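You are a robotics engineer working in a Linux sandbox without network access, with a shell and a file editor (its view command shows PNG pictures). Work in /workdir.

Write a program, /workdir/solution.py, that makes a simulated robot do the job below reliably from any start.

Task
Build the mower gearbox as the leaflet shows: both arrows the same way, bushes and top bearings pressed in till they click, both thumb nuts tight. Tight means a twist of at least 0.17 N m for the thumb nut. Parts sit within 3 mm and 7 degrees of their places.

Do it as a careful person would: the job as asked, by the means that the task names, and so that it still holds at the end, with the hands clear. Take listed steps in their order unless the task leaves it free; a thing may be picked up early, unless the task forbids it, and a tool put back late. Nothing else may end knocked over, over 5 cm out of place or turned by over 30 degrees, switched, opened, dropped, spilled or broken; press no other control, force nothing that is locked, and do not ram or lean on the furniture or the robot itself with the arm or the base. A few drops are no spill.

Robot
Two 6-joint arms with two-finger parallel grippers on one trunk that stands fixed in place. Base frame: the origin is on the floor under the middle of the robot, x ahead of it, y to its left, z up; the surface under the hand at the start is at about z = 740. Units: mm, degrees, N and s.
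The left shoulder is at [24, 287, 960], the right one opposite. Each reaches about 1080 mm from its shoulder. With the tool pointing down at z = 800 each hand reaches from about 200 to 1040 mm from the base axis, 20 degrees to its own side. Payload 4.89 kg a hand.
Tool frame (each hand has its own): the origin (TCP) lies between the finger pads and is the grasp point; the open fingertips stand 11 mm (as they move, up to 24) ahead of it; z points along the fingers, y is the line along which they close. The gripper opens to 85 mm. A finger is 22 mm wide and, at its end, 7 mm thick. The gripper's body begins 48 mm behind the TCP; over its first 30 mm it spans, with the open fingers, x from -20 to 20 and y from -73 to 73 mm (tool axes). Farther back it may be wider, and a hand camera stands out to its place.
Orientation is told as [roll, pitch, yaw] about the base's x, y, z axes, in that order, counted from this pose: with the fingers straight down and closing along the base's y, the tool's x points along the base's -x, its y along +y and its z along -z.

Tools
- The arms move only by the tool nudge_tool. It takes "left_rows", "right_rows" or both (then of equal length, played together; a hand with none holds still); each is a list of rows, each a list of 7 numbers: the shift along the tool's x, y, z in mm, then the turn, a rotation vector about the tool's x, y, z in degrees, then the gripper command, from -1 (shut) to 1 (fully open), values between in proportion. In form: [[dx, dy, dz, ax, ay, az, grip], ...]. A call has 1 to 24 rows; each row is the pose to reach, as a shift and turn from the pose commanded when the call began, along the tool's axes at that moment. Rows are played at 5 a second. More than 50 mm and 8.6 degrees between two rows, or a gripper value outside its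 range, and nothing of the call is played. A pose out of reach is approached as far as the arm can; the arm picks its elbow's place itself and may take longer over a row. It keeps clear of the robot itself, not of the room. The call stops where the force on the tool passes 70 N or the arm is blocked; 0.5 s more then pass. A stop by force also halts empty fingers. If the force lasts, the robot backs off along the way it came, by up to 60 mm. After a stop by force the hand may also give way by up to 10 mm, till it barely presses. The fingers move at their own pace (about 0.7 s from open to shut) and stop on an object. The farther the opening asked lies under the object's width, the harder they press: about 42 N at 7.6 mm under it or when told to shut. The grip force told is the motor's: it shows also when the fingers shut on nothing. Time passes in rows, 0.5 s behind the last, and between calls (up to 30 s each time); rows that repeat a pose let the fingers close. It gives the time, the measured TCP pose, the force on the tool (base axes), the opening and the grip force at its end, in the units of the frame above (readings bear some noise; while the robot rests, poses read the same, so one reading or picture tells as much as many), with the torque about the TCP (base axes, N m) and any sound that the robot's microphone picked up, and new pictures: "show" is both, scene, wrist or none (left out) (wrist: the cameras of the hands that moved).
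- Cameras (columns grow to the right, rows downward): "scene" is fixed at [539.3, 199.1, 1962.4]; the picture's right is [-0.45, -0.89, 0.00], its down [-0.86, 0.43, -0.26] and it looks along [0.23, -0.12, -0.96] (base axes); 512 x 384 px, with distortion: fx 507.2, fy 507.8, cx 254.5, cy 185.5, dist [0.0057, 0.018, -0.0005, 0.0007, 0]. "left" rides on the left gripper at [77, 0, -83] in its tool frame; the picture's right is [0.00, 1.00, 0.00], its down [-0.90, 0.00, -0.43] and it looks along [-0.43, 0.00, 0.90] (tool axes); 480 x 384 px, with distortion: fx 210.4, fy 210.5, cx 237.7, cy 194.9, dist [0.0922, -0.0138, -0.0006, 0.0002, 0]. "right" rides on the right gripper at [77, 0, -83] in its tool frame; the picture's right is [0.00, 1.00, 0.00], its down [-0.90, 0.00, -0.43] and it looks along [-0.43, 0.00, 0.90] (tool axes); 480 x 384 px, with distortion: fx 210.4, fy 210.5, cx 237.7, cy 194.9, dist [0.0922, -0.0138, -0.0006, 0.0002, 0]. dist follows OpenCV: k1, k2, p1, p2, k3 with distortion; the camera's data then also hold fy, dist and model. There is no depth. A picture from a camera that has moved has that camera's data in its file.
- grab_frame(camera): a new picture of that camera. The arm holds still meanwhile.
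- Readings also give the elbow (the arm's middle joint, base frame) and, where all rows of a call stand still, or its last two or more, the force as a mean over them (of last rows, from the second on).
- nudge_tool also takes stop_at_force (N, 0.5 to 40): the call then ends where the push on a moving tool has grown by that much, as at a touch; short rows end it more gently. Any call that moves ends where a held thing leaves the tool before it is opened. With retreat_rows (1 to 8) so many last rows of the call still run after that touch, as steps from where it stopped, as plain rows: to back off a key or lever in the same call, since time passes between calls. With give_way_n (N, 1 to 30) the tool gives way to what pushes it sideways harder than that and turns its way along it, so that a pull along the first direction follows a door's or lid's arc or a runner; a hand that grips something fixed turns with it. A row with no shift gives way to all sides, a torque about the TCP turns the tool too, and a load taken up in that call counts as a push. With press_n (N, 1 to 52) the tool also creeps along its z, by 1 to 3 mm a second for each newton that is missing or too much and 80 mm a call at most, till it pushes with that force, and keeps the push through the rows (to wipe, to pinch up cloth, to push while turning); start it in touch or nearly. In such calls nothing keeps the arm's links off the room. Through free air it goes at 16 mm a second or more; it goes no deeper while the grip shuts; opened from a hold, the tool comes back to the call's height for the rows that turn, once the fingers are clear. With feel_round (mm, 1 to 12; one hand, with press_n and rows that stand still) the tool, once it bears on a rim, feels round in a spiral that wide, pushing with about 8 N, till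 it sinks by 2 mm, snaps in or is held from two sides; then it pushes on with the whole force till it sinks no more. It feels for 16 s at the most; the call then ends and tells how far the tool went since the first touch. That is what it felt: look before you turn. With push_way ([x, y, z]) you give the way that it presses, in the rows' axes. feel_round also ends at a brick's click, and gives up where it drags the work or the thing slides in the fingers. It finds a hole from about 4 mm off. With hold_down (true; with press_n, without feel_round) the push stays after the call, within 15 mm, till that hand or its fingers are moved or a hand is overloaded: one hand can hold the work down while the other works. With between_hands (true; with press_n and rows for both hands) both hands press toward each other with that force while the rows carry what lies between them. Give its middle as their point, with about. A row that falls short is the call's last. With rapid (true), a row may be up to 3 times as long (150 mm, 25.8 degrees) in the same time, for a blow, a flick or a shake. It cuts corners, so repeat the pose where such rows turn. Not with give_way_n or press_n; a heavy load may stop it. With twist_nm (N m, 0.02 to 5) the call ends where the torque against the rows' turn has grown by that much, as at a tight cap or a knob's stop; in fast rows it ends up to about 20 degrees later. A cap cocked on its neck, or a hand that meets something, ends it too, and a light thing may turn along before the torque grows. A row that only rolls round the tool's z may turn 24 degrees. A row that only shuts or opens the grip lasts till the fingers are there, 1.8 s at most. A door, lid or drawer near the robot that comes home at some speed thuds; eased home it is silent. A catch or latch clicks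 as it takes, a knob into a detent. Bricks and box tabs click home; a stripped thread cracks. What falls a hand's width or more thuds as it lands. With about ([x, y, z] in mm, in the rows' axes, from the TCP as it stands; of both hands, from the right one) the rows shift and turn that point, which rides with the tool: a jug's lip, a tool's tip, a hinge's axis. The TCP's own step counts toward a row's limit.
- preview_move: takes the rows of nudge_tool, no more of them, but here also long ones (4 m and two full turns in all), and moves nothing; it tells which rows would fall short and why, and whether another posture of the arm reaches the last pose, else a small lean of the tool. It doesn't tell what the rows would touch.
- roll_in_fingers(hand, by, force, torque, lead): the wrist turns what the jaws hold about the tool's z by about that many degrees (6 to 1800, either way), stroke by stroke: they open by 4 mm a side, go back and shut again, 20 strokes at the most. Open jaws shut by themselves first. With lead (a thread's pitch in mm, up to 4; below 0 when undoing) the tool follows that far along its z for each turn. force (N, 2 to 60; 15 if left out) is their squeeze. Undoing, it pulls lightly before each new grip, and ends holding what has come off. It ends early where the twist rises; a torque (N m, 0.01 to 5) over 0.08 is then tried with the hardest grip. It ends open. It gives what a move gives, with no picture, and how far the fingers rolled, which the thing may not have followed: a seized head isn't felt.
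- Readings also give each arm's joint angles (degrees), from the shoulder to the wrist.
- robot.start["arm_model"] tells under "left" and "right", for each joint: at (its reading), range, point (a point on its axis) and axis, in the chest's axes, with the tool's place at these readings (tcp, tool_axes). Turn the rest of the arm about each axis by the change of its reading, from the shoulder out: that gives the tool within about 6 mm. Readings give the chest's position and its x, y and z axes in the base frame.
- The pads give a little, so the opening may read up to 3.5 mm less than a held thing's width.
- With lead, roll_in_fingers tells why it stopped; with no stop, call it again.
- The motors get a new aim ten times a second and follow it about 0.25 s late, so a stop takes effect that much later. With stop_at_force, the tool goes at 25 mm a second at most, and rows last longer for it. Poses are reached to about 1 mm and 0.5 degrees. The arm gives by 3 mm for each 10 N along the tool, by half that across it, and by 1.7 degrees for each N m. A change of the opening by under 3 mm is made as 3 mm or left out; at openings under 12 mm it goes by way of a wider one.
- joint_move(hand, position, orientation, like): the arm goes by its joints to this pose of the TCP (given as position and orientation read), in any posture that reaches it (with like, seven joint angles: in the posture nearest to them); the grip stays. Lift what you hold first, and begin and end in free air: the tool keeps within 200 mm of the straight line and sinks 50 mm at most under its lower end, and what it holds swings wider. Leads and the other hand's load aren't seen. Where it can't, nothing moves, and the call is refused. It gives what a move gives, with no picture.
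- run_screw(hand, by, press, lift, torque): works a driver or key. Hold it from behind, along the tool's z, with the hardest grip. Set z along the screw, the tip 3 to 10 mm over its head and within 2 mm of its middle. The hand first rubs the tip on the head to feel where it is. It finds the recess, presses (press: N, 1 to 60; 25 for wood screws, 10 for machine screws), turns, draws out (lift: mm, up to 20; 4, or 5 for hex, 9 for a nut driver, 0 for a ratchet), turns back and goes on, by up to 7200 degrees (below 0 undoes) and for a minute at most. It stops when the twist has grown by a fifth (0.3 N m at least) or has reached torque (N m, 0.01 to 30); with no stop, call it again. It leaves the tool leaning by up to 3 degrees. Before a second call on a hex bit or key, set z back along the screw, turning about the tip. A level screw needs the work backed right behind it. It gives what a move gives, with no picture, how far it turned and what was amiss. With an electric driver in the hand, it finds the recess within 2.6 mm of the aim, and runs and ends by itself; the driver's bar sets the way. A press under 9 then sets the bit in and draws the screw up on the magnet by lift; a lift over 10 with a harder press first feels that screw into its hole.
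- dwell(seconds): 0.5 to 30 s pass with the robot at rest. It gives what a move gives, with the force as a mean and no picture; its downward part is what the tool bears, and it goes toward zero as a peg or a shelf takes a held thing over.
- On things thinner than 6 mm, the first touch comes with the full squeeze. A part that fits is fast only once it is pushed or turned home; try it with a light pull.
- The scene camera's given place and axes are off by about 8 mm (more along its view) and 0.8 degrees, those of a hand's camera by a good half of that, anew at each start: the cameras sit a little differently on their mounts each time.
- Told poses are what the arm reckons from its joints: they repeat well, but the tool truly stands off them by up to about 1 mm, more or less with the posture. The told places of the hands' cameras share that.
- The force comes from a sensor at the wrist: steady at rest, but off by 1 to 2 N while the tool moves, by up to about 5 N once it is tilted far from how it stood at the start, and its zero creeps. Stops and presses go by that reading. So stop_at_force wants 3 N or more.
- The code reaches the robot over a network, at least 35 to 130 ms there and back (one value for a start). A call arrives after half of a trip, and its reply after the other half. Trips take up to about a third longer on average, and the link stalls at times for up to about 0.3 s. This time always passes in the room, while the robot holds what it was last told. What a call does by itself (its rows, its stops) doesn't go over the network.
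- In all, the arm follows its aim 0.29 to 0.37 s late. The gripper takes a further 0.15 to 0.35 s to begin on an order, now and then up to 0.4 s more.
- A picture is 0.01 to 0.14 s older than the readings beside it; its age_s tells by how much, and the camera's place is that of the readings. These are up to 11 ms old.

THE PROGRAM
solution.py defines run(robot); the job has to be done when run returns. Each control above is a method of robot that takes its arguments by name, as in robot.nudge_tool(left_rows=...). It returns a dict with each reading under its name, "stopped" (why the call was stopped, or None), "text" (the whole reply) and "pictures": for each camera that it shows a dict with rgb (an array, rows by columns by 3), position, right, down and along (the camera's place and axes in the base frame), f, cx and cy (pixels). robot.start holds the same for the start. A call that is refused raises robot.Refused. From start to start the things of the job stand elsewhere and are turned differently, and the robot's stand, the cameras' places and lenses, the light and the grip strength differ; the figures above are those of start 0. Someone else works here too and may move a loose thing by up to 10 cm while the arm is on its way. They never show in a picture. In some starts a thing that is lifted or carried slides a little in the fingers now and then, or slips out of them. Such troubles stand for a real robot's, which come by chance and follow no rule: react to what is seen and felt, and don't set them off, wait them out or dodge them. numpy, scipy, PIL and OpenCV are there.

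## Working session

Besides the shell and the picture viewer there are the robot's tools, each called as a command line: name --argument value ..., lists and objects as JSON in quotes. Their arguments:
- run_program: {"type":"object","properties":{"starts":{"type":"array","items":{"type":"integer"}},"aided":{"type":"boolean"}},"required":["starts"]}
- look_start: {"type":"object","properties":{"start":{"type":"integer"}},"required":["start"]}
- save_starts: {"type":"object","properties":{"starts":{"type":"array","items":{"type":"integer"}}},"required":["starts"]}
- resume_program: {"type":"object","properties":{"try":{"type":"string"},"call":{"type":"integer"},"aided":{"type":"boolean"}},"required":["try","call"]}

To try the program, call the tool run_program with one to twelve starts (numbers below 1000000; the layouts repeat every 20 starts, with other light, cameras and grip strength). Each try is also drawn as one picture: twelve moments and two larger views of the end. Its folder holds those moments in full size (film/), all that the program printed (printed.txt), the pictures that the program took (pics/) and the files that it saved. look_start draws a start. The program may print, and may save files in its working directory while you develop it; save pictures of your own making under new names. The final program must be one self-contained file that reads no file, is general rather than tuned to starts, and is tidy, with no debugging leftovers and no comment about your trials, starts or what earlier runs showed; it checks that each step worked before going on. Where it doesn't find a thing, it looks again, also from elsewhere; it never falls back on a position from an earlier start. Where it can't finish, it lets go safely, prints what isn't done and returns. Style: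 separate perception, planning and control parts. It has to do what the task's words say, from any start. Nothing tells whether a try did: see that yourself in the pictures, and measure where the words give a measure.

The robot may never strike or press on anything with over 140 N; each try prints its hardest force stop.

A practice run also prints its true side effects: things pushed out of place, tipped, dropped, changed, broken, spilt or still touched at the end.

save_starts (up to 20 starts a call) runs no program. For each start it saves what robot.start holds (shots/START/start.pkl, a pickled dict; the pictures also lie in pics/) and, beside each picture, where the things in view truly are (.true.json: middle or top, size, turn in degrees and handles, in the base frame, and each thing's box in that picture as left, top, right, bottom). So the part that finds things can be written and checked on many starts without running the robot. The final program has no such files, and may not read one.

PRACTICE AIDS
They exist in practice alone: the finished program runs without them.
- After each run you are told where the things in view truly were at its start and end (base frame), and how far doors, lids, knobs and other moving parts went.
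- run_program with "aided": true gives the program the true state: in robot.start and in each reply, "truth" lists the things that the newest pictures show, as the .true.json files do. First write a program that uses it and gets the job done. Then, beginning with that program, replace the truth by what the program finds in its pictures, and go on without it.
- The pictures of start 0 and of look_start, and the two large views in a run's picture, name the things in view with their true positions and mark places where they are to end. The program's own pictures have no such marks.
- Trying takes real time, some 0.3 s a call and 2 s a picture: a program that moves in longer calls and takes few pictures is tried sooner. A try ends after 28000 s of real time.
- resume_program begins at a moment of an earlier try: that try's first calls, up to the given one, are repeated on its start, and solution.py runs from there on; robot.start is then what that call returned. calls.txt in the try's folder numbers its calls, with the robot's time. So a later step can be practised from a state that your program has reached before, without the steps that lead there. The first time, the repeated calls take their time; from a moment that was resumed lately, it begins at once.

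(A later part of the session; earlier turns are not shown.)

```bash
cd /workdir; awk '/STEP double gear/{c++} /STEP small gear/{c=0} c==1' runs/029_start0/notes.txt | cut -c1-300 | head -80
```

```text
[682 1426] STEP double gear cpu 193
[688 1435]   body [739.95 -12.34 740.41] 182.52 moved [-0.17  0.32  0.41] 0.03 0.61 136
[690 1439]   locate double gear [716.79 452.71 740.  ] moved [1.   0.47 0.  ]
[693 1446]   picked left double gear yaw -150 tilt 0 lean 0 w 22.1 [ 1.1 -1.3  0.6] tips 22.9
[697 1457] FORCED SLIP double gear foot [740.14 -12.49 854.9 ] w 0.0 local [ -0.18   0.16 114.9 ]
[700 1462] PRINT double gear: the double gear has slipped out of the fingers
[709 1476]   strays double gear 3 last [740.14 -12.49 740.  ] [('double gear [742.1  45.3 745.9] yaw 100 tilt 152', 0.38, 1.55), ('double gear [864.5 173.  740. ] yaw 208 tilt 40', 0.56, 0.82), ('double gear [723.1  42.5 746.5] yaw 39 tilt 93', 0.14, 0.64)]
[715 1508]   examined 3 double gear [736.9  45.5 740. ] yaw 250 tilt 43 0.41 1.54 truth ([741.0, 50.0, 760.0], 17)
[718 1516]   locate thumb nut [704.37  77.3  740.  ] moved [-0.63 -0.7   0.  ]
[721 1523]   picked left thumb nut yaw 133 tilt 0 lean 0 w 24.0 [0.9 0.  1. ] tips 4.4
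[725 1532]   lowered -0.1 end -3.5 yaw 132 F [ 1.1 -0.2  1.1] w 24.0
[727 1534]   set down [717. 198. 740.] 132 0
[727 1534] PRINT double gear: there is no way to take the double gear
[736 1552]   strays double gear 3 last [736.89  45.51 740.  ] [('double gear [738.9  52.4 740. ] yaw 0 tilt 0', 0.44, 1.12)]
[742 1589]   examined 3 double gear [744.9  44.7 740.2] yaw 297 tilt 40 0.43 1.52 truth ([741.0, 50.0, 760.0], 17)
[742 1589] PRINT double gear: there is no way to take the double gear
[750 1607]   strays double gear 3 last [744.94  44.67 740.2 ] [('double gear [741.5  52.  740. ] yaw 0 tilt 0', 0.45, 1.16), ('double gear [730.2  53.4 740. ] yaw 174 tilt 43', 0.4, 0.91), ('double gear [866.2 170.8 740. ] yaw 207 tilt 41', 0.52, 0.79)]
[756 1642]   examined 3 double gear [740.8  50.8 740. ] yaw 0 tilt 0 0.43 1.11 truth ([741.0, 50.0, 760.0], 17)
[761 1652]   body [740.1  -12.46 740.35] 182.53 moved [ 0.15 -0.12  0.35] 0.01 0.6 133
[761 1652]   body [731.69 -12.78 740.61] 182.49 moved [-8.26 -0.44  0.61] -0.03 0.41 92
[761 1652]   body [731.35 -12.84 740.62] 182.49 moved [-8.6  -0.5   0.62] -0.03 0.38 86
[763 1655]   locate double gear [739.84  53.17 740.  ] moved [-0.91  2.42  0.  ]
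[766 1661] PRINT double gear: the fingers met something on their way down
[775 1677]   strays double gear 3 last [739.84  53.17 740.  ] [('double gear [741.2  52.2 740. ] yaw 0 tilt 0', 0.44, 1.04)]
[781 1711]   examined 3 double gear [740.5  47.5 741.5] yaw 92 tilt 154 0.37 0.94 truth ([741.0, 50.0, 760.0], 17)
[832 1786]   strays double gear 24 last [739.84  53.17 740.  ] [('double gear [738.8  53.9 740. ] yaw 0 tilt 180', 0.37, 0.89)]
[838 1827]   examined 3 double gear [747.1  51.9 740. ] yaw 171 tilt 153 0.39 0.95 truth ([741.0, 50.0, 760.0], 17)
[842 1844] PRINT double gear: the fingers met something on their way down
[851 1858]   strays double gear 3 last [747.09  51.92 740.  ] [('double gear [740.8  50.9 740. ] yaw 0 tilt 0', 0.47, 1.07), ('double gear [861.5 180.8 740. ] yaw 208 tilt 42', 0.37, 0.62)]
[857 1889]   examined 3 double gear [742.1  47.9 740.7] yaw 111 tilt 154 0.4 1.0 truth ([741.0, 50.0, 760.0], 17)
[863 1903]   examined 3 double gear [869.5 184.8 765.7] yaw 194 tilt 91 0.16 -0.05 truth ([741.0, 50.0, 760.0], 17)
[913 1978]   strays double gear 24 last [747.09  51.92 740.  ] [('double gear [741.5  51.8 740. ] yaw 0 tilt 0', 0.4, 0.97)]
[919 2019]   examined 3 double gear [741.   50.8 740. ] yaw 0 tilt 0 0.45 0.98 truth ([741.0, 50.0, 760.0], 17)
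[919 2019] PRINT double gear: there is no way to take the double gear
[927 2039]   strays double gear 3 last [742.09  47.92 740.72] [('double gear [740.8  51.4 740. ] yaw 0 tilt 0', 0.44, 1.05), ('double gear [738.8  61.7 740.9] yaw 94 tilt 43', 0.42, 0.84), ('double gear [860.5 181.  740. ] yaw 206 tilt 41', 0.37, 0.63)]
[933 2068]   examined 3 double gear [740.8  51.7 740. ] yaw 0 tilt 0 0.47 1.04 truth ([741.0, 50.0, 760.0], 17)
[939 2079]   examined 3 double gear [740.8  52.2 740. ] yaw 0 tilt 0 0.46 0.97 truth ([741.0, 50.0, 760.0], 17)
[989 2154]   strays double gear 24 last [742.09  47.92 740.72] [('double gear [745.8  50.4 740.7] yaw 153 tilt 154', 0.41, 0.82), ('double gear [741.8  63.2 740. ] yaw 75 tilt 41', 0.34, 0.68)]
[995 2194]   examined 3 double gear [740.8  50.9 740. ] yaw 0 tilt 0 0.48 1.05 truth ([741.0, 50.0, 760.0], 17)
[1001 2208]   examined 3 double gear [740.6  50.4 740. ] yaw 0 tilt 0 0.44 1.01 truth ([741.0, 50.0, 760.0], 17)
[1006 2218]   body [740.04 -12.32 740.05] 182.48 moved [-0.06  0.14  0.05] -0.05 0.58 130
[1006 2218]   body [731.53 -12.64 740.51] 182.48 moved [-8.57 -0.18  0.51] -0.04 0.41 92
[1006 2218]   body [731.5  -12.65 740.53] 182.49 moved [-8.6  -0.19  0.53] -0.04 0.41 92
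[1008 2221]   locate double gear [739.99  53.5  740.  ] moved [-0.85  2.58  0.  ]
[1011 2227] PRINT double gear: the fingers met something on their way down
[1020 2242]   strays double gear 3 last [739.99  53.5  740.  ] [('double gear [740.8  50.5 740. ] yaw 0 tilt 0', 0.46, 0.95)]
[1026 2272]   examined 3 double gear [735.5  49.  741.9] yaw 41 tilt 152 0.37 0.97 truth ([741.0, 50.0, 760.0], 17)
[1076 2347]   strays double gear 24 last [739.99  53.5  740.  ] [('double gear [746.7  52.5 740. ] yaw 167 tilt 154', 0.44, 0.85), ('double gear [1080.8 -695.   741.2] yaw 37 tilt 151', 0.27, 0.6)]
[1082 2388]   examined 3 double gear [746.5  51.  740. ] yaw 354 tilt 40 0.35 0.97 truth ([741.0, 50.0, 760.0], 17)
[1089 2403]   examined 3 double gear [1068.5 -681.5  742.2] yaw 279 tilt 89 0.16 -0.02 truth ([741.0, 50.0, 760.0], 17)
[1093 2420] PRINT double gear: the fingers met something on their way down
[1102 2439]   strays double gear 3 last [746.49  51.   740.  ] [('double gear [741.5  51.7 740. ] yaw 0 tilt 0', 0.49, 0.97)]
[1108 2470]   examined 3 double gear [742.5  54.2 740. ] yaw 0 tilt 0 0.43 0.8 truth ([742.0, 51.0, 760.0], 16)
[1159 2546]   strays double gear 24 last [746.49  51.   740.  ] [('double gear [742.2  52.5 740. ] yaw 0 tilt 0', 0.41, 0.85), ('double gear [740.5  64.5 740. ] yaw 91 tilt 44', 0.39, 0.78)]
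[1165 2589]   examined 3 double gear [741.7  53.  740. ] yaw 0 tilt 0 0.47 0.92 truth ([742.0, 51.0, 760.0], 16)
[1170 2599]   body [740.06 -12.33 740.22] 182.5 moved [ 0.02 -0.01  0.22] 0.02 0.6 134
[1170 2599]   body [731.59 -12.69 740.6 ] 182.51 moved [-8.46 -0.37  0.6 ] 0.03 0.4 91
[1170 2599]   body [731.29 -12.7  740.61] 182.51 moved [-8.75 -0.38  0.61] 0.02 0.38 87
[1172 2603]   locate double gear [741.45  54.36 740.  ] moved [-0.29  1.37  0.  ]
[1175 2608] PRINT double gear: the fingers met something on their way down
[1184 2623]   strays double gear 3 last [741.45  54.36 740.  ] [('double gear [742.3  51.9 740. ] yaw 0 tilt 0', 0.51, 0.87), ('double gear [866.  168.5 740.4] yaw 209 tilt 41', 0.45, 0.69)]
[1190 2658]   examined 3 double gear [742.3  48.4 741. ] yaw 95 tilt 155 0.4 0.84 truth ([742.0, 51.0, 760.0], 16)
[1196 2671]   examined 3 double gear [863.8 167.2 740. ] yaw 208 tilt 89 0.22 0.06 truth ([742.0, 51.0, 760.0], 16)
[1246 2748]   strays double gear 24 last [741.45  54.36 740.  ] [('double gear [747.2  52.1 740.4] yaw 152 tilt 154', 0.39, 0.9)]
[1252 2790]   examined 3 double gear [747.7  52.9 742.2] yaw 169 tilt 154 0.4 0.88 truth ([742.0, 51.0, 760.0], 16)
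[1256 2805] PRINT double gear: the fingers met something on their way down
[1265 2820]   strays double gear 3 last [747.7   52.86 742.22] [('double gear [753.   53.5 740. ] yaw 0 tilt 0', 0.49, 1.21), ('double gear [743.3  56.4 740. ] yaw 169 tilt 39', 0.42, 0.93), ('double gear [763.   54.9 740. ] yaw 356 tilt 43', 0.42, 0.92)]
[1271 2858]   examined 3 double gear [752.8  53.5 740. ] yaw 0 tilt 0 0.46 1.17 truth ([753.0, 53.0, 760.0], 15)
[1276 2868]   body [740.08 -12.38 740.35] 182.51 moved [ 0.01 -0.05  0.35] 0.01 0.57 128
[1276 2868]   body [731.71 -12.7  740.73] 182.51 moved [-8.35 -0.37  0.73] 0.01 0.4 90
[1276 2868]   body [731.66 -12.7  740.74] 182.52 moved [-8.4  -0.37  0.74] 0.01 0.4 91
[1278 2871]   locate double gear [752.12  55.65 740.  ] moved [-0.63  2.15  0.  ]
[1281 2877] PRINT double gear: the fingers met something on their way down
[1290 2891]   strays double gear 3 last [752.12  55.65 740.  ] [('double gear [753.   53.5 740. ] yaw 0 tilt 0', 0.5, 1.11), ('double gear [ 709.8 -141.   740. ] yaw 0 tilt 0', 0.33, 0.64), ('double gear [921.5 244.8 740. ] yaw 206 tilt 40', 0.34, 0.61)]
[1296 2930]   examined 3 double gear [753.   50.2 741. ] yaw 94 tilt 155 0.4 0.97 truth ([753.0, 53.0, 760.0], 15)
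[1302 2945]   examined 3 double gear [ 709.  -152.2  740. ] yaw 17 tilt 46 0.17 0.18 truth ([753.0, 53.0, 760.0], 15)
[1352 3021]   strays double gear 24 last [752.12  55.65 740.  ] [('double gear [757.8  52.9 740. ] yaw 152 tilt 153', 0.43, 0.93)]
[1356 3061]   picked left double gear yaw 94 tilt 8.0 lean 155 w 59.5 [ 1.2 -0.9  1.3] tips 10.3
[1360 3072]   lowered 1.1 end -3.5 yaw 101 F [ 1.8  0.  -1.7] w 59.5
[1362 3075]   set down [753. 294. 740.] 101 8
```

```bash
cd /workdir; cat dev/rec.py; cat src/20_reach.py src/30_arm.py; sed -n 1,110p src/14_parts.py
```

```text
NOMAIN=1
exec(open('/workdir/dev/mock.py').read())
import io,contextlib,collections
cv2.setNumThreads(1)
Scout.search_part=lambda s,p:None
_l2=Crew.lower
Crew.lower=lambda s,arm,place,yaw,end,c:_l(s,arm,place,yaw,end+4.5 if len(c)>1 else end+3.5,c)
def copy_scene(sc): return replace(sc,loose=[replace(p) for p in sc.loose],filled=list(sc.filled),doubted=[],felt=[],disproved=[])
TILT_P={BUSH:(0,70,90,180,180),DOWEL:(0,90,90,90),SPACER:(0,90),NUT:(0,90),BEARING:(0,66,90,180,180),LONG_SHAFT:(90,),SHORT_SHAFT:(90,)}
def random_pose(rng,sc,part,mode):
    kind=part.kind; obs=sc.obstacles(part); 
    for _ in range(3000):
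        tilt=rng.choice(TILT_P.get(kind,(0,0,0,180)))
        if mode=='deck': foot=sc.base.point(rng.uniform(-105,95),rng.uniform(-34,34)*(1 if not sc.covered else .45),DECK_TOP+sc.covered*COVER_TOP)
        elif mode=='near': foot=sc.base.point(rng.uniform(-160,150),rng.uniform(-85,85))
        else: foot=np.r_[part.foot[:2]+rng.uniform(0,1)*(sc.base.place-part.foot)[:2]+rng.normal(0,60,2),740]
        if not 610<foot[0]<1060: continue
        p=Part(kind,foot,rng.uniform(0,360),float(tilt)); pts=part_points(p); o=obs[obs[:,2]>foot[2]+.5]
        if mode!='deck' and beside(pts,sc.base,BASE_HALF).min()<.1: continue
        if sc.cover and beside(pts,sc.cover,COVER_HALF).min()<.1: continue
        if (np.abs(sc.rack.local(pts))[:,:2]<RACK_HALF).all(1).any(): continue
        if cKDTree(o).query(pts)[0].min()<3 or any(apart(q.foot,foot)<q.kind.radius+5 for q in sc.parts(part)): continue
        return p
def case(job,robot,saved,idx,k,p):
    sc=job.scene; sc.__dict__.update(copy_scene(saved).__dict__); sc.loose[k]=replace(p)
    for a in job.arms: a.hold=None; a.opening=85.; robot.w[a.side]=85.; robot.P[a.side]=np.array([560.,520*a.outward,1000]); robot.R[a.side]=TOOL_DOWN.copy(); a.read(robot.reply()); a.aim_where_it_is(); a.parked=True
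    for q in [q for q in sc.loose if q.kind is p.kind and q is not sc.loose[k]]: q.kind=replace(q.kind)
    name,step=job.steps()[idx]; EV.clear(); out=io.StringIO(); ok=True
    with contextlib.redirect_stdout(out):
        try: job.attempt(name,step)
        except Unfinished as e: ok=False; print(e)
        except Exception: ok=False; print(traceback.format_exc()[-500:])
    return ok,' '.join(EV[:8]),list(dict.fromkeys(l.split(': ',1)[-1] for l in out.getvalue().splitlines()))
def prepare(n):
    global N; N=n; robot=Robot(n); job=Job(robot); snaps=[]
    for i,(name,step) in enumerate(job.steps()):
        if isinstance(step,partial): snaps.append((i,step.args[0],copy_scene(job.scene)))
        job.attempt(name,step)
    return robot,job,snaps
if sys.argv[0].endswith('rec.py'):
  for n in map(int,sys.argv[2:]):
    robot,job,snaps=prepare(n); rng=np.random.default_rng(n)
    for idx,seat,saved in snaps:
        mode=rng.choice(sys.argv[1].split(','))
        k=[i for i,p in enumerate(saved.loose) if p.kind is seat.kind][0]
        p=random_pose(rng,saved,saved.loose[k],mode)
        if not p: continue
        t0=time.time(); ok,ev,msgs=case(job,robot,saved,idx,k,p); loc=saved.base.local(p.foot)
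        print('ok  ' if ok else 'FAIL',mode,seat.kind.name,f't{p.tilt:.0f} n{n} i{idx} at {p.foot[:2].round()} loc {loc[:2].round()} y{wrap(p.yaw-saved.base.yaw):.0f}',ev,msgs,f'{time.time()-t0:.0f}s',flush=True)
# ----------------------------------------------------------------------------------------------
# Planning: reach and room
# ----------------------------------------------------------------------------------------------

EYE_IN_TOOL = np.array([77.0, 0.0, -83.0])
FULL_OPENING, PAD_HALF, PAD_LENGTH = 85.0, 11.0, 34.0
WRIST_RADIUS = 55.0


class Reach:
    """What one arm reaches in its working posture, from the lengths of its links."""

    def __init__(self, model, chest):
        point, axis = np.array(model['point']) + chest, np.array(model['axis'])
        self.shoulder = point[0]
        self.upper = np.linalg.norm(np.cross(point[3] - point[1], axis[1]))
        self.fore = np.linalg.norm(np.cross(point[4] - point[3], axis[1]))
        self.offset = (point[6] - point[0]) @ axis[1]
        self.link = abs((point[6] - point[5]) @ axis[5])
        self.hand = abs((np.array(model['tcp']) + chest - point[5]) @ axis[6])

    def azimuth(self, point):
        """The heading of the arm when its last joint is over a point."""
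        out = point - self.shoulder
        return np.degrees(np.arctan2(out[1], out[0]) - np.arcsin(np.clip(self.offset / np.hypot(out[0], out[1]), -1, 1)))

    def wrist(self, pose):
        """The places of the wrist's three joints, from the hand to the forearm's end."""
        last = pose.position - self.hand * pose.axes[:, 2]
        across = heading(self.azimuth(last) + 90)
        link = np.cross(pose.axes[:, 2], across)
        middle = last - self.link * link / np.linalg.norm(link)
        return np.array([last, middle, middle - self.offset * across])

    def solve(self, pose):
        """The elbow's bend and the wrist's roll."""
        last, middle, first = self.wrist(pose)
        span, link = first - self.shoulder, last - middle
        bend = (span @ span - self.upper ** 2 - self.fore ** 2) / (2 * self.upper * self.fore)
        return np.degrees([np.arccos(np.clip(bend, -1, 1)), np.arctan2(-pose.axes[:, 1] @ link, -pose.axes[:, 0] @ link)])

    def holds(self, pose, bend=20.0):
        elbow, roll = self.solve(pose)
        return bend <= elbow <= 135 and abs(roll) <= 168

    def unwound(self, pose):
        """The same pose, with its yaw counted as the wrist has to roll."""
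        azimuth = self.azimuth(pose.position - self.hand * pose.axes[:, 2])
        return replace(pose, yaw=azimuth + wrap(pose.yaw - azimuth))

    def nearest(self, pose, bend=16.0):
        """The pose, drawn towards the shoulder till the arm reaches it."""
        inward = (self.shoulder - pose.position) * [1, 1, 0]
        step = 3 * inward / np.linalg.norm(inward)
        for _ in range(150):
            if self.solve(pose)[0] >= bend:
                break
            pose = pose.moved(step)
        return pose


def eye_at(place, yaw, tilt):
    """The tool pose that brings the camera to a place."""
    turned = Pose(np.array(place, float), yaw, tilt)
    return turned.moved(-turned.axes @ EYE_IN_TOOL)


def sighting(target, distance, yaw, tilt, slant=20.0):
    """The tool pose whose camera sees a target from so far, along a ray that slants so much from the fingers."""
    ray = Pose(target, yaw, tilt).axes @ [-np.sin(np.radians(slant)), 0, np.cos(np.radians(slant))]
    return eye_at(target - distance * ray, yaw, tilt)


# ----------------------------------------------------------------------------------------------
# Control: one arm
# ----------------------------------------------------------------------------------------------

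class Setback(Exception):
    """A step went wrong in a way that another attempt may mend."""


class Unfinished(Exception):
    """The job cannot go on."""


class Arm:
    """Moves one arm. It keeps track of the pose last commanded, from which the robot counts each call's rows."""

    def __init__(self, robot, side, sounds):
        self.robot, self.side, self.sounds = robot, side, sounds
        self.outward = 1 if side == 'left' else -1
        self.reach = Reach(robot.start['arm_model'][side], np.array(robot.start['chest position']))
        self.camera = Camera()
        self.opening, self.hold, self.parked = FULL_OPENING, None, False
        self.read(robot.start)
        self.aim_where_it_is()

    def read(self, reply):
        self.stopped = reply.get('stopped') or ''
        self.position = np.array(reply[f'{self.side}_position'], float)
        self.axes = Rotation.from_euler('xyz', reply[f'{self.side}_orientation'], degrees=True).as_matrix() @ TOOL_DOWN
        self.force = np.array(reply[f'{self.side}_wrist_force'], float)
        self.width = reply[f'{self.side}_grip_width']
        self.sounds += [word for line in re.findall(r'heard: (.*)', reply.get('text', '')) for word in re.findall(r'\w+', line)]

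    def call(self, control, **arguments):
        self.parked = False
        try:
            self.read(getattr(self.robot, control)(**arguments))
        except self.robot.Refused as refusal:
            raise Setback(f'the robot refused a move: {refusal}') from None

    def aim_where_it_is(self):
        self.aim, self.arrivals = (self.position, self.axes), 1

    def refine_aim(self, pose):
        """Averages out what is left of the doubt about the commanded pose since the last stop."""
        self.arrivals = min(self.arrivals + 1, 8)
        turn = Rotation.from_matrix(self.axes @ pose.axes.T).as_rotvec() / self.arrivals
        self.aim = pose.position + (self.position - pose.position) / self.arrivals, Rotation.from_rotvec(turn).as_matrix() @ pose.axes

    @property
    def pose(self):
        place, axes = self.aim
        yaw = np.degrees(np.arctan2(-axes[0, 1], axes[1, 1]))
        return self.reach.unwound(Pose(place, yaw, np.degrees(np.arctan2(axes[:, 2] @ heading(yaw), -axes[2, 2]))))

    @property
    def held_foot(self):
        return self.position + self.axes @ self.hold.middle - self.hold.kind.depth(self.hold.lean) * UP

    @property
    def tips_z(self):
        return self.position[2] - fingertip_lead(self.width)

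    def row(self, pose):
        place, axes = self.aim
        turn = Rotation.from_matrix(axes.T @ pose.axes).as_rotvec(degrees=True)
        return [float(value) for value in (*axes.T @ (pose.position - place), *turn, 2 * self.opening / FULL_OPENING - 1)]

    def follow(self, poses, **options):
        """Plays the poses as rows and tells whether the last was reached."""
        for first in range(0, len(poses), 24):
            chunk = poses[first:first + 24]
            self.call('nudge_tool', **{f'{self.side}_rows': [self.row(pose) for pose in chunk]}, **options)
            halted = self.stopped and 'hold nothing' not in self.stopped
            if halted or 'press_n' in options or np.linalg.norm(self.position - chunk[-1].position) > 4:
                self.aim_where_it_is()
                return False
            self.refine_aim(chunk[-1])
        return True

    def move(self, goal, step=25.0, **options):
        """Goes straight to a pose. A push that ends on the way counts as a lost load, so the move is taken up again."""
        for _ in range(3):
            arrived = self.follow(line(self.pose, self.reach.unwound(goal), step), **options)
            if arrived or 'left the tool' not in self.stopped:
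                break
        return arrived

    def rise(self, height, step=15.0, **options):
        return self.move(self.reach.nearest(self.pose.raised(height)), step, **options)

    def set_opening(self, opening):
        self.opening = float(np.clip(opening, 0, FULL_OPENING))
        self.follow([self.pose] * 2)

    def look(self):
        picture = self.robot.grab_frame(camera=self.side)['pictures'][self.side]
        return View(picture, self.camera, self.position, self.axes, self.width)


# ----------------------------------------------------------------------------------------------
# Perception: the round parts
# ----------------------------------------------------------------------------------------------

HUES = {'steel': np.linspace((-0.3, 0.45), (-0.1, 0.24), 12),
        'bronze': np.linspace((0.38, -0.35), (-0.14, 0.1), 24),
        'brass': np.r_[np.linspace((0.12, -0.66), (-0.14, -0.33), 12), np.linspace((-0.14, -0.33), (-0.29, 0.08), 12)]}


def hidden_by_tiers(points, eye, tiers):
    """Which points lie behind a stack of cylinders on the z axis."""
    ray = eye - points
    rise = np.where(np.abs(ray[:, 2]) < 1e-6, 1e-6, ray[:, 2])
    closest = -(points[:, :2] * ray[:, :2]).sum(1) / np.maximum((ray[:, :2] ** 2).sum(1), 1e-9)
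    hidden = np.zeros(len(points), bool)
    for bottom, top, radius in tiers:
        ends = np.clip(np.sort([(bottom + 0.2 - points[:, 2]) / rise, (top - 0.2 - points[:, 2]) / rise], 0), 0, 1)
        nearest = points[:, :2] + np.clip(closest, *ends)[:, None] * ray[:, :2]
        hidden |= (ends[1] > ends[0]) & (np.linalg.norm(nearest, axis=1) < radius - 0.1)
    return hidden


def part_outline(kind, eye):
    """A part's edges as seen from eye, in its own frame: the origin at its foot, z along its axis."""
    def rim(z, radius, sign=0):
        return Outline.circle((0, 0, z), radius, sign, int(np.clip(3.2 * radius, 20, 48)))

    edges = [rim(z, radius) for z, radius in kind.rims + kind.lower_rims * bool(eye[2] < kind.height)]
    off_axis, towards = np.hypot(eye[0], eye[1]), np.degrees(np.arctan2(eye[1], eye[0]))
    slant = off_axis / np.linalg.norm(eye - kind.height / 2 * UP)
    for bottom, top, radius in kind.walls:
        if off_axis > 1.5 * radius and (top - bottom) * slant > 2.5:
            for side in (-1, 1):
                foot = radius * heading(towards + side * np.degrees(np.arccos(radius / off_axis)))
                edges.append(Outline.line(foot + (bottom + 0.5) * UP, foot + (top - 0.5) * UP, 0, 2.0 / slant))
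    outline = Outline.join(edges)
    solids = [(bottom + 0.5, top - 0.8, radius - 0.1) for bottom, top, radius in kind.walls] + list(kind.cores)
    outline = outline.only(~hidden_by_tiers(outline.points, eye, solids))
    if kind.bore and not -0.3 * off_axis < eye[2] < kind.height + 0.3 * off_axis:
        radius, mouth = kind.bore
        outline = Outline.join([outline, rim(kind.height - mouth, radius, 1) if eye[2] > 0 else rim(mouth, radius, -1)])
    return outline


def face_outline(kind):
    """The edges of a part's top face, which are its sharpest ones."""
    return Outline.join([Outline.circle((0, 0, kind.height), radius, sign) for radius, sign in zip(kind.face, (int(kind in RINGS), 0))])


def locate_part(view, kind, guess, spread):
    """Finds an upright part within so many mm of a guess at its foot. Gives the foot, or None."""
    face = face_outline(kind)
    for blur, step in ((1.5, 1.0), (0.8, 0.4)):
        shifts = level_grid(spread, step)
        guess, spread = guess + shifts[match(view, face.placed(guess), shifts, blur).argmax()], 1.6
    fit = fit_outline([view], lambda *_: face, lambda values: (np.r_[values, guess[2]], np.eye(3)), guess[:2], [3, 3], (1.25, 1.0))
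    foot = np.r_[fit.values, guess[2]]
    agreement = match(view, face.placed(foot), np.zeros((1, 3)), 0.8)[0] / len(face.points)
    return foot if agreement > 0.4 and agreement + weigh([view], Part(kind, foot), level_grid(1, 0.5), 0.8).score > 1.25 else None


class Overhead:
    """A picture laid out on a level, one cell to the mm, where circles on that level can be searched for."""

    def __init__(self, view, z):
        half = round(1.15 * (view.eye[2] - z))
        line = np.arange(-half, half + 1.0)
        self.points = np.stack(np.broadcast_arrays(view.eye[0] + line[:, None], view.eye[1] + line[None], z), -1)
        self.pixels = view.project(self.points)
        self.edges = edge_field(view.sample(view.tones(), self.pixels), 0.8) * view.clear(self.pixels)[..., None]

    def circles(self, radius, dark=False):
        """Per cell, how much the picture shows a circle round it (up to 1), or else a dark disc."""
        line = np.arange(-int(radius) - 2, int(radius) + 3.0)
        x, y = np.meshgrid(line, line)
        band, angle = np.exp(-0.5 * ((np.hypot(x, y) - radius) / 0.6) ** 2), np.arctan2(y, x) * (1 if dark else 2)
        kernels = [(band * wave(angle) / band.sum()).astype(np.float32) for wave in (np.cos, np.sin)]
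        return sum(cv2.filter2D(self.edges[..., k + 2 * (not dark)], -1, kernel) for k, kernel in enumerate(kernels))

    def peaks(self, scores, least):
        chosen = (scores == maximum_filter(scores, 9)) & (scores > least)
        return list(zip(scores[chosen], self.points[chosen]))


@dataclass(eq=False)
class Part:
    """A part as it stands or lies. Its foot is the point under its middle, as low as its lowest point."""
    kind: Kind
    foot: np.ndarray
    yaw: float = 0.0
    tilt: float = 0.0

    @property
    def axes(self):
        return attitude(self.yaw, self.tilt)

    @property
    def middle(self):
        return self.foot + self.kind.depth(self.tilt) * UP

    @property
    def origin(self):
        return self.middle - self.kind.height / 2 * self.axes[:, 2]

    def outline(self, eye):
        axes, origin = self.axes, self.origin
        return part_outline(self.kind, (eye - origin) @ axes).placed(origin, axes)


@dataclass
```

```bash
cd /workdir; (timeout 560 python3 dev/rec.py near,deck,path 0 2 4 6 8 10 12 14 > tmp/rec_a.txt 2>&1 &); timeout 560 python3 dev/rec.py near,deck,path 1 3 5 7 9 11 13 15 > tmp/rec_b.txt 2>&1; sleep 5; cat tmp/rec_a.txt tmp/rec_b.txt | grep -v "^The gear" | awk '{print $1,$2}' | sort | uniq -c; cat tmp/rec_a.txt tmp/rec_b.txt | grep FAIL | cut -c1-250
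```

```text
      2 File "/workdir/dev/rec.py",
      2 IndexError: list
      2 Traceback (most
      2 k=[i for
     16 ok deck
     10 ok near
      9 ok path
      2 ~~~~~~~~~~~~~~~~~~~~~~~~~~~~~~~~~~~~~~~~~~~~~~~~~~~~~~~~~~~~^^^ 
```

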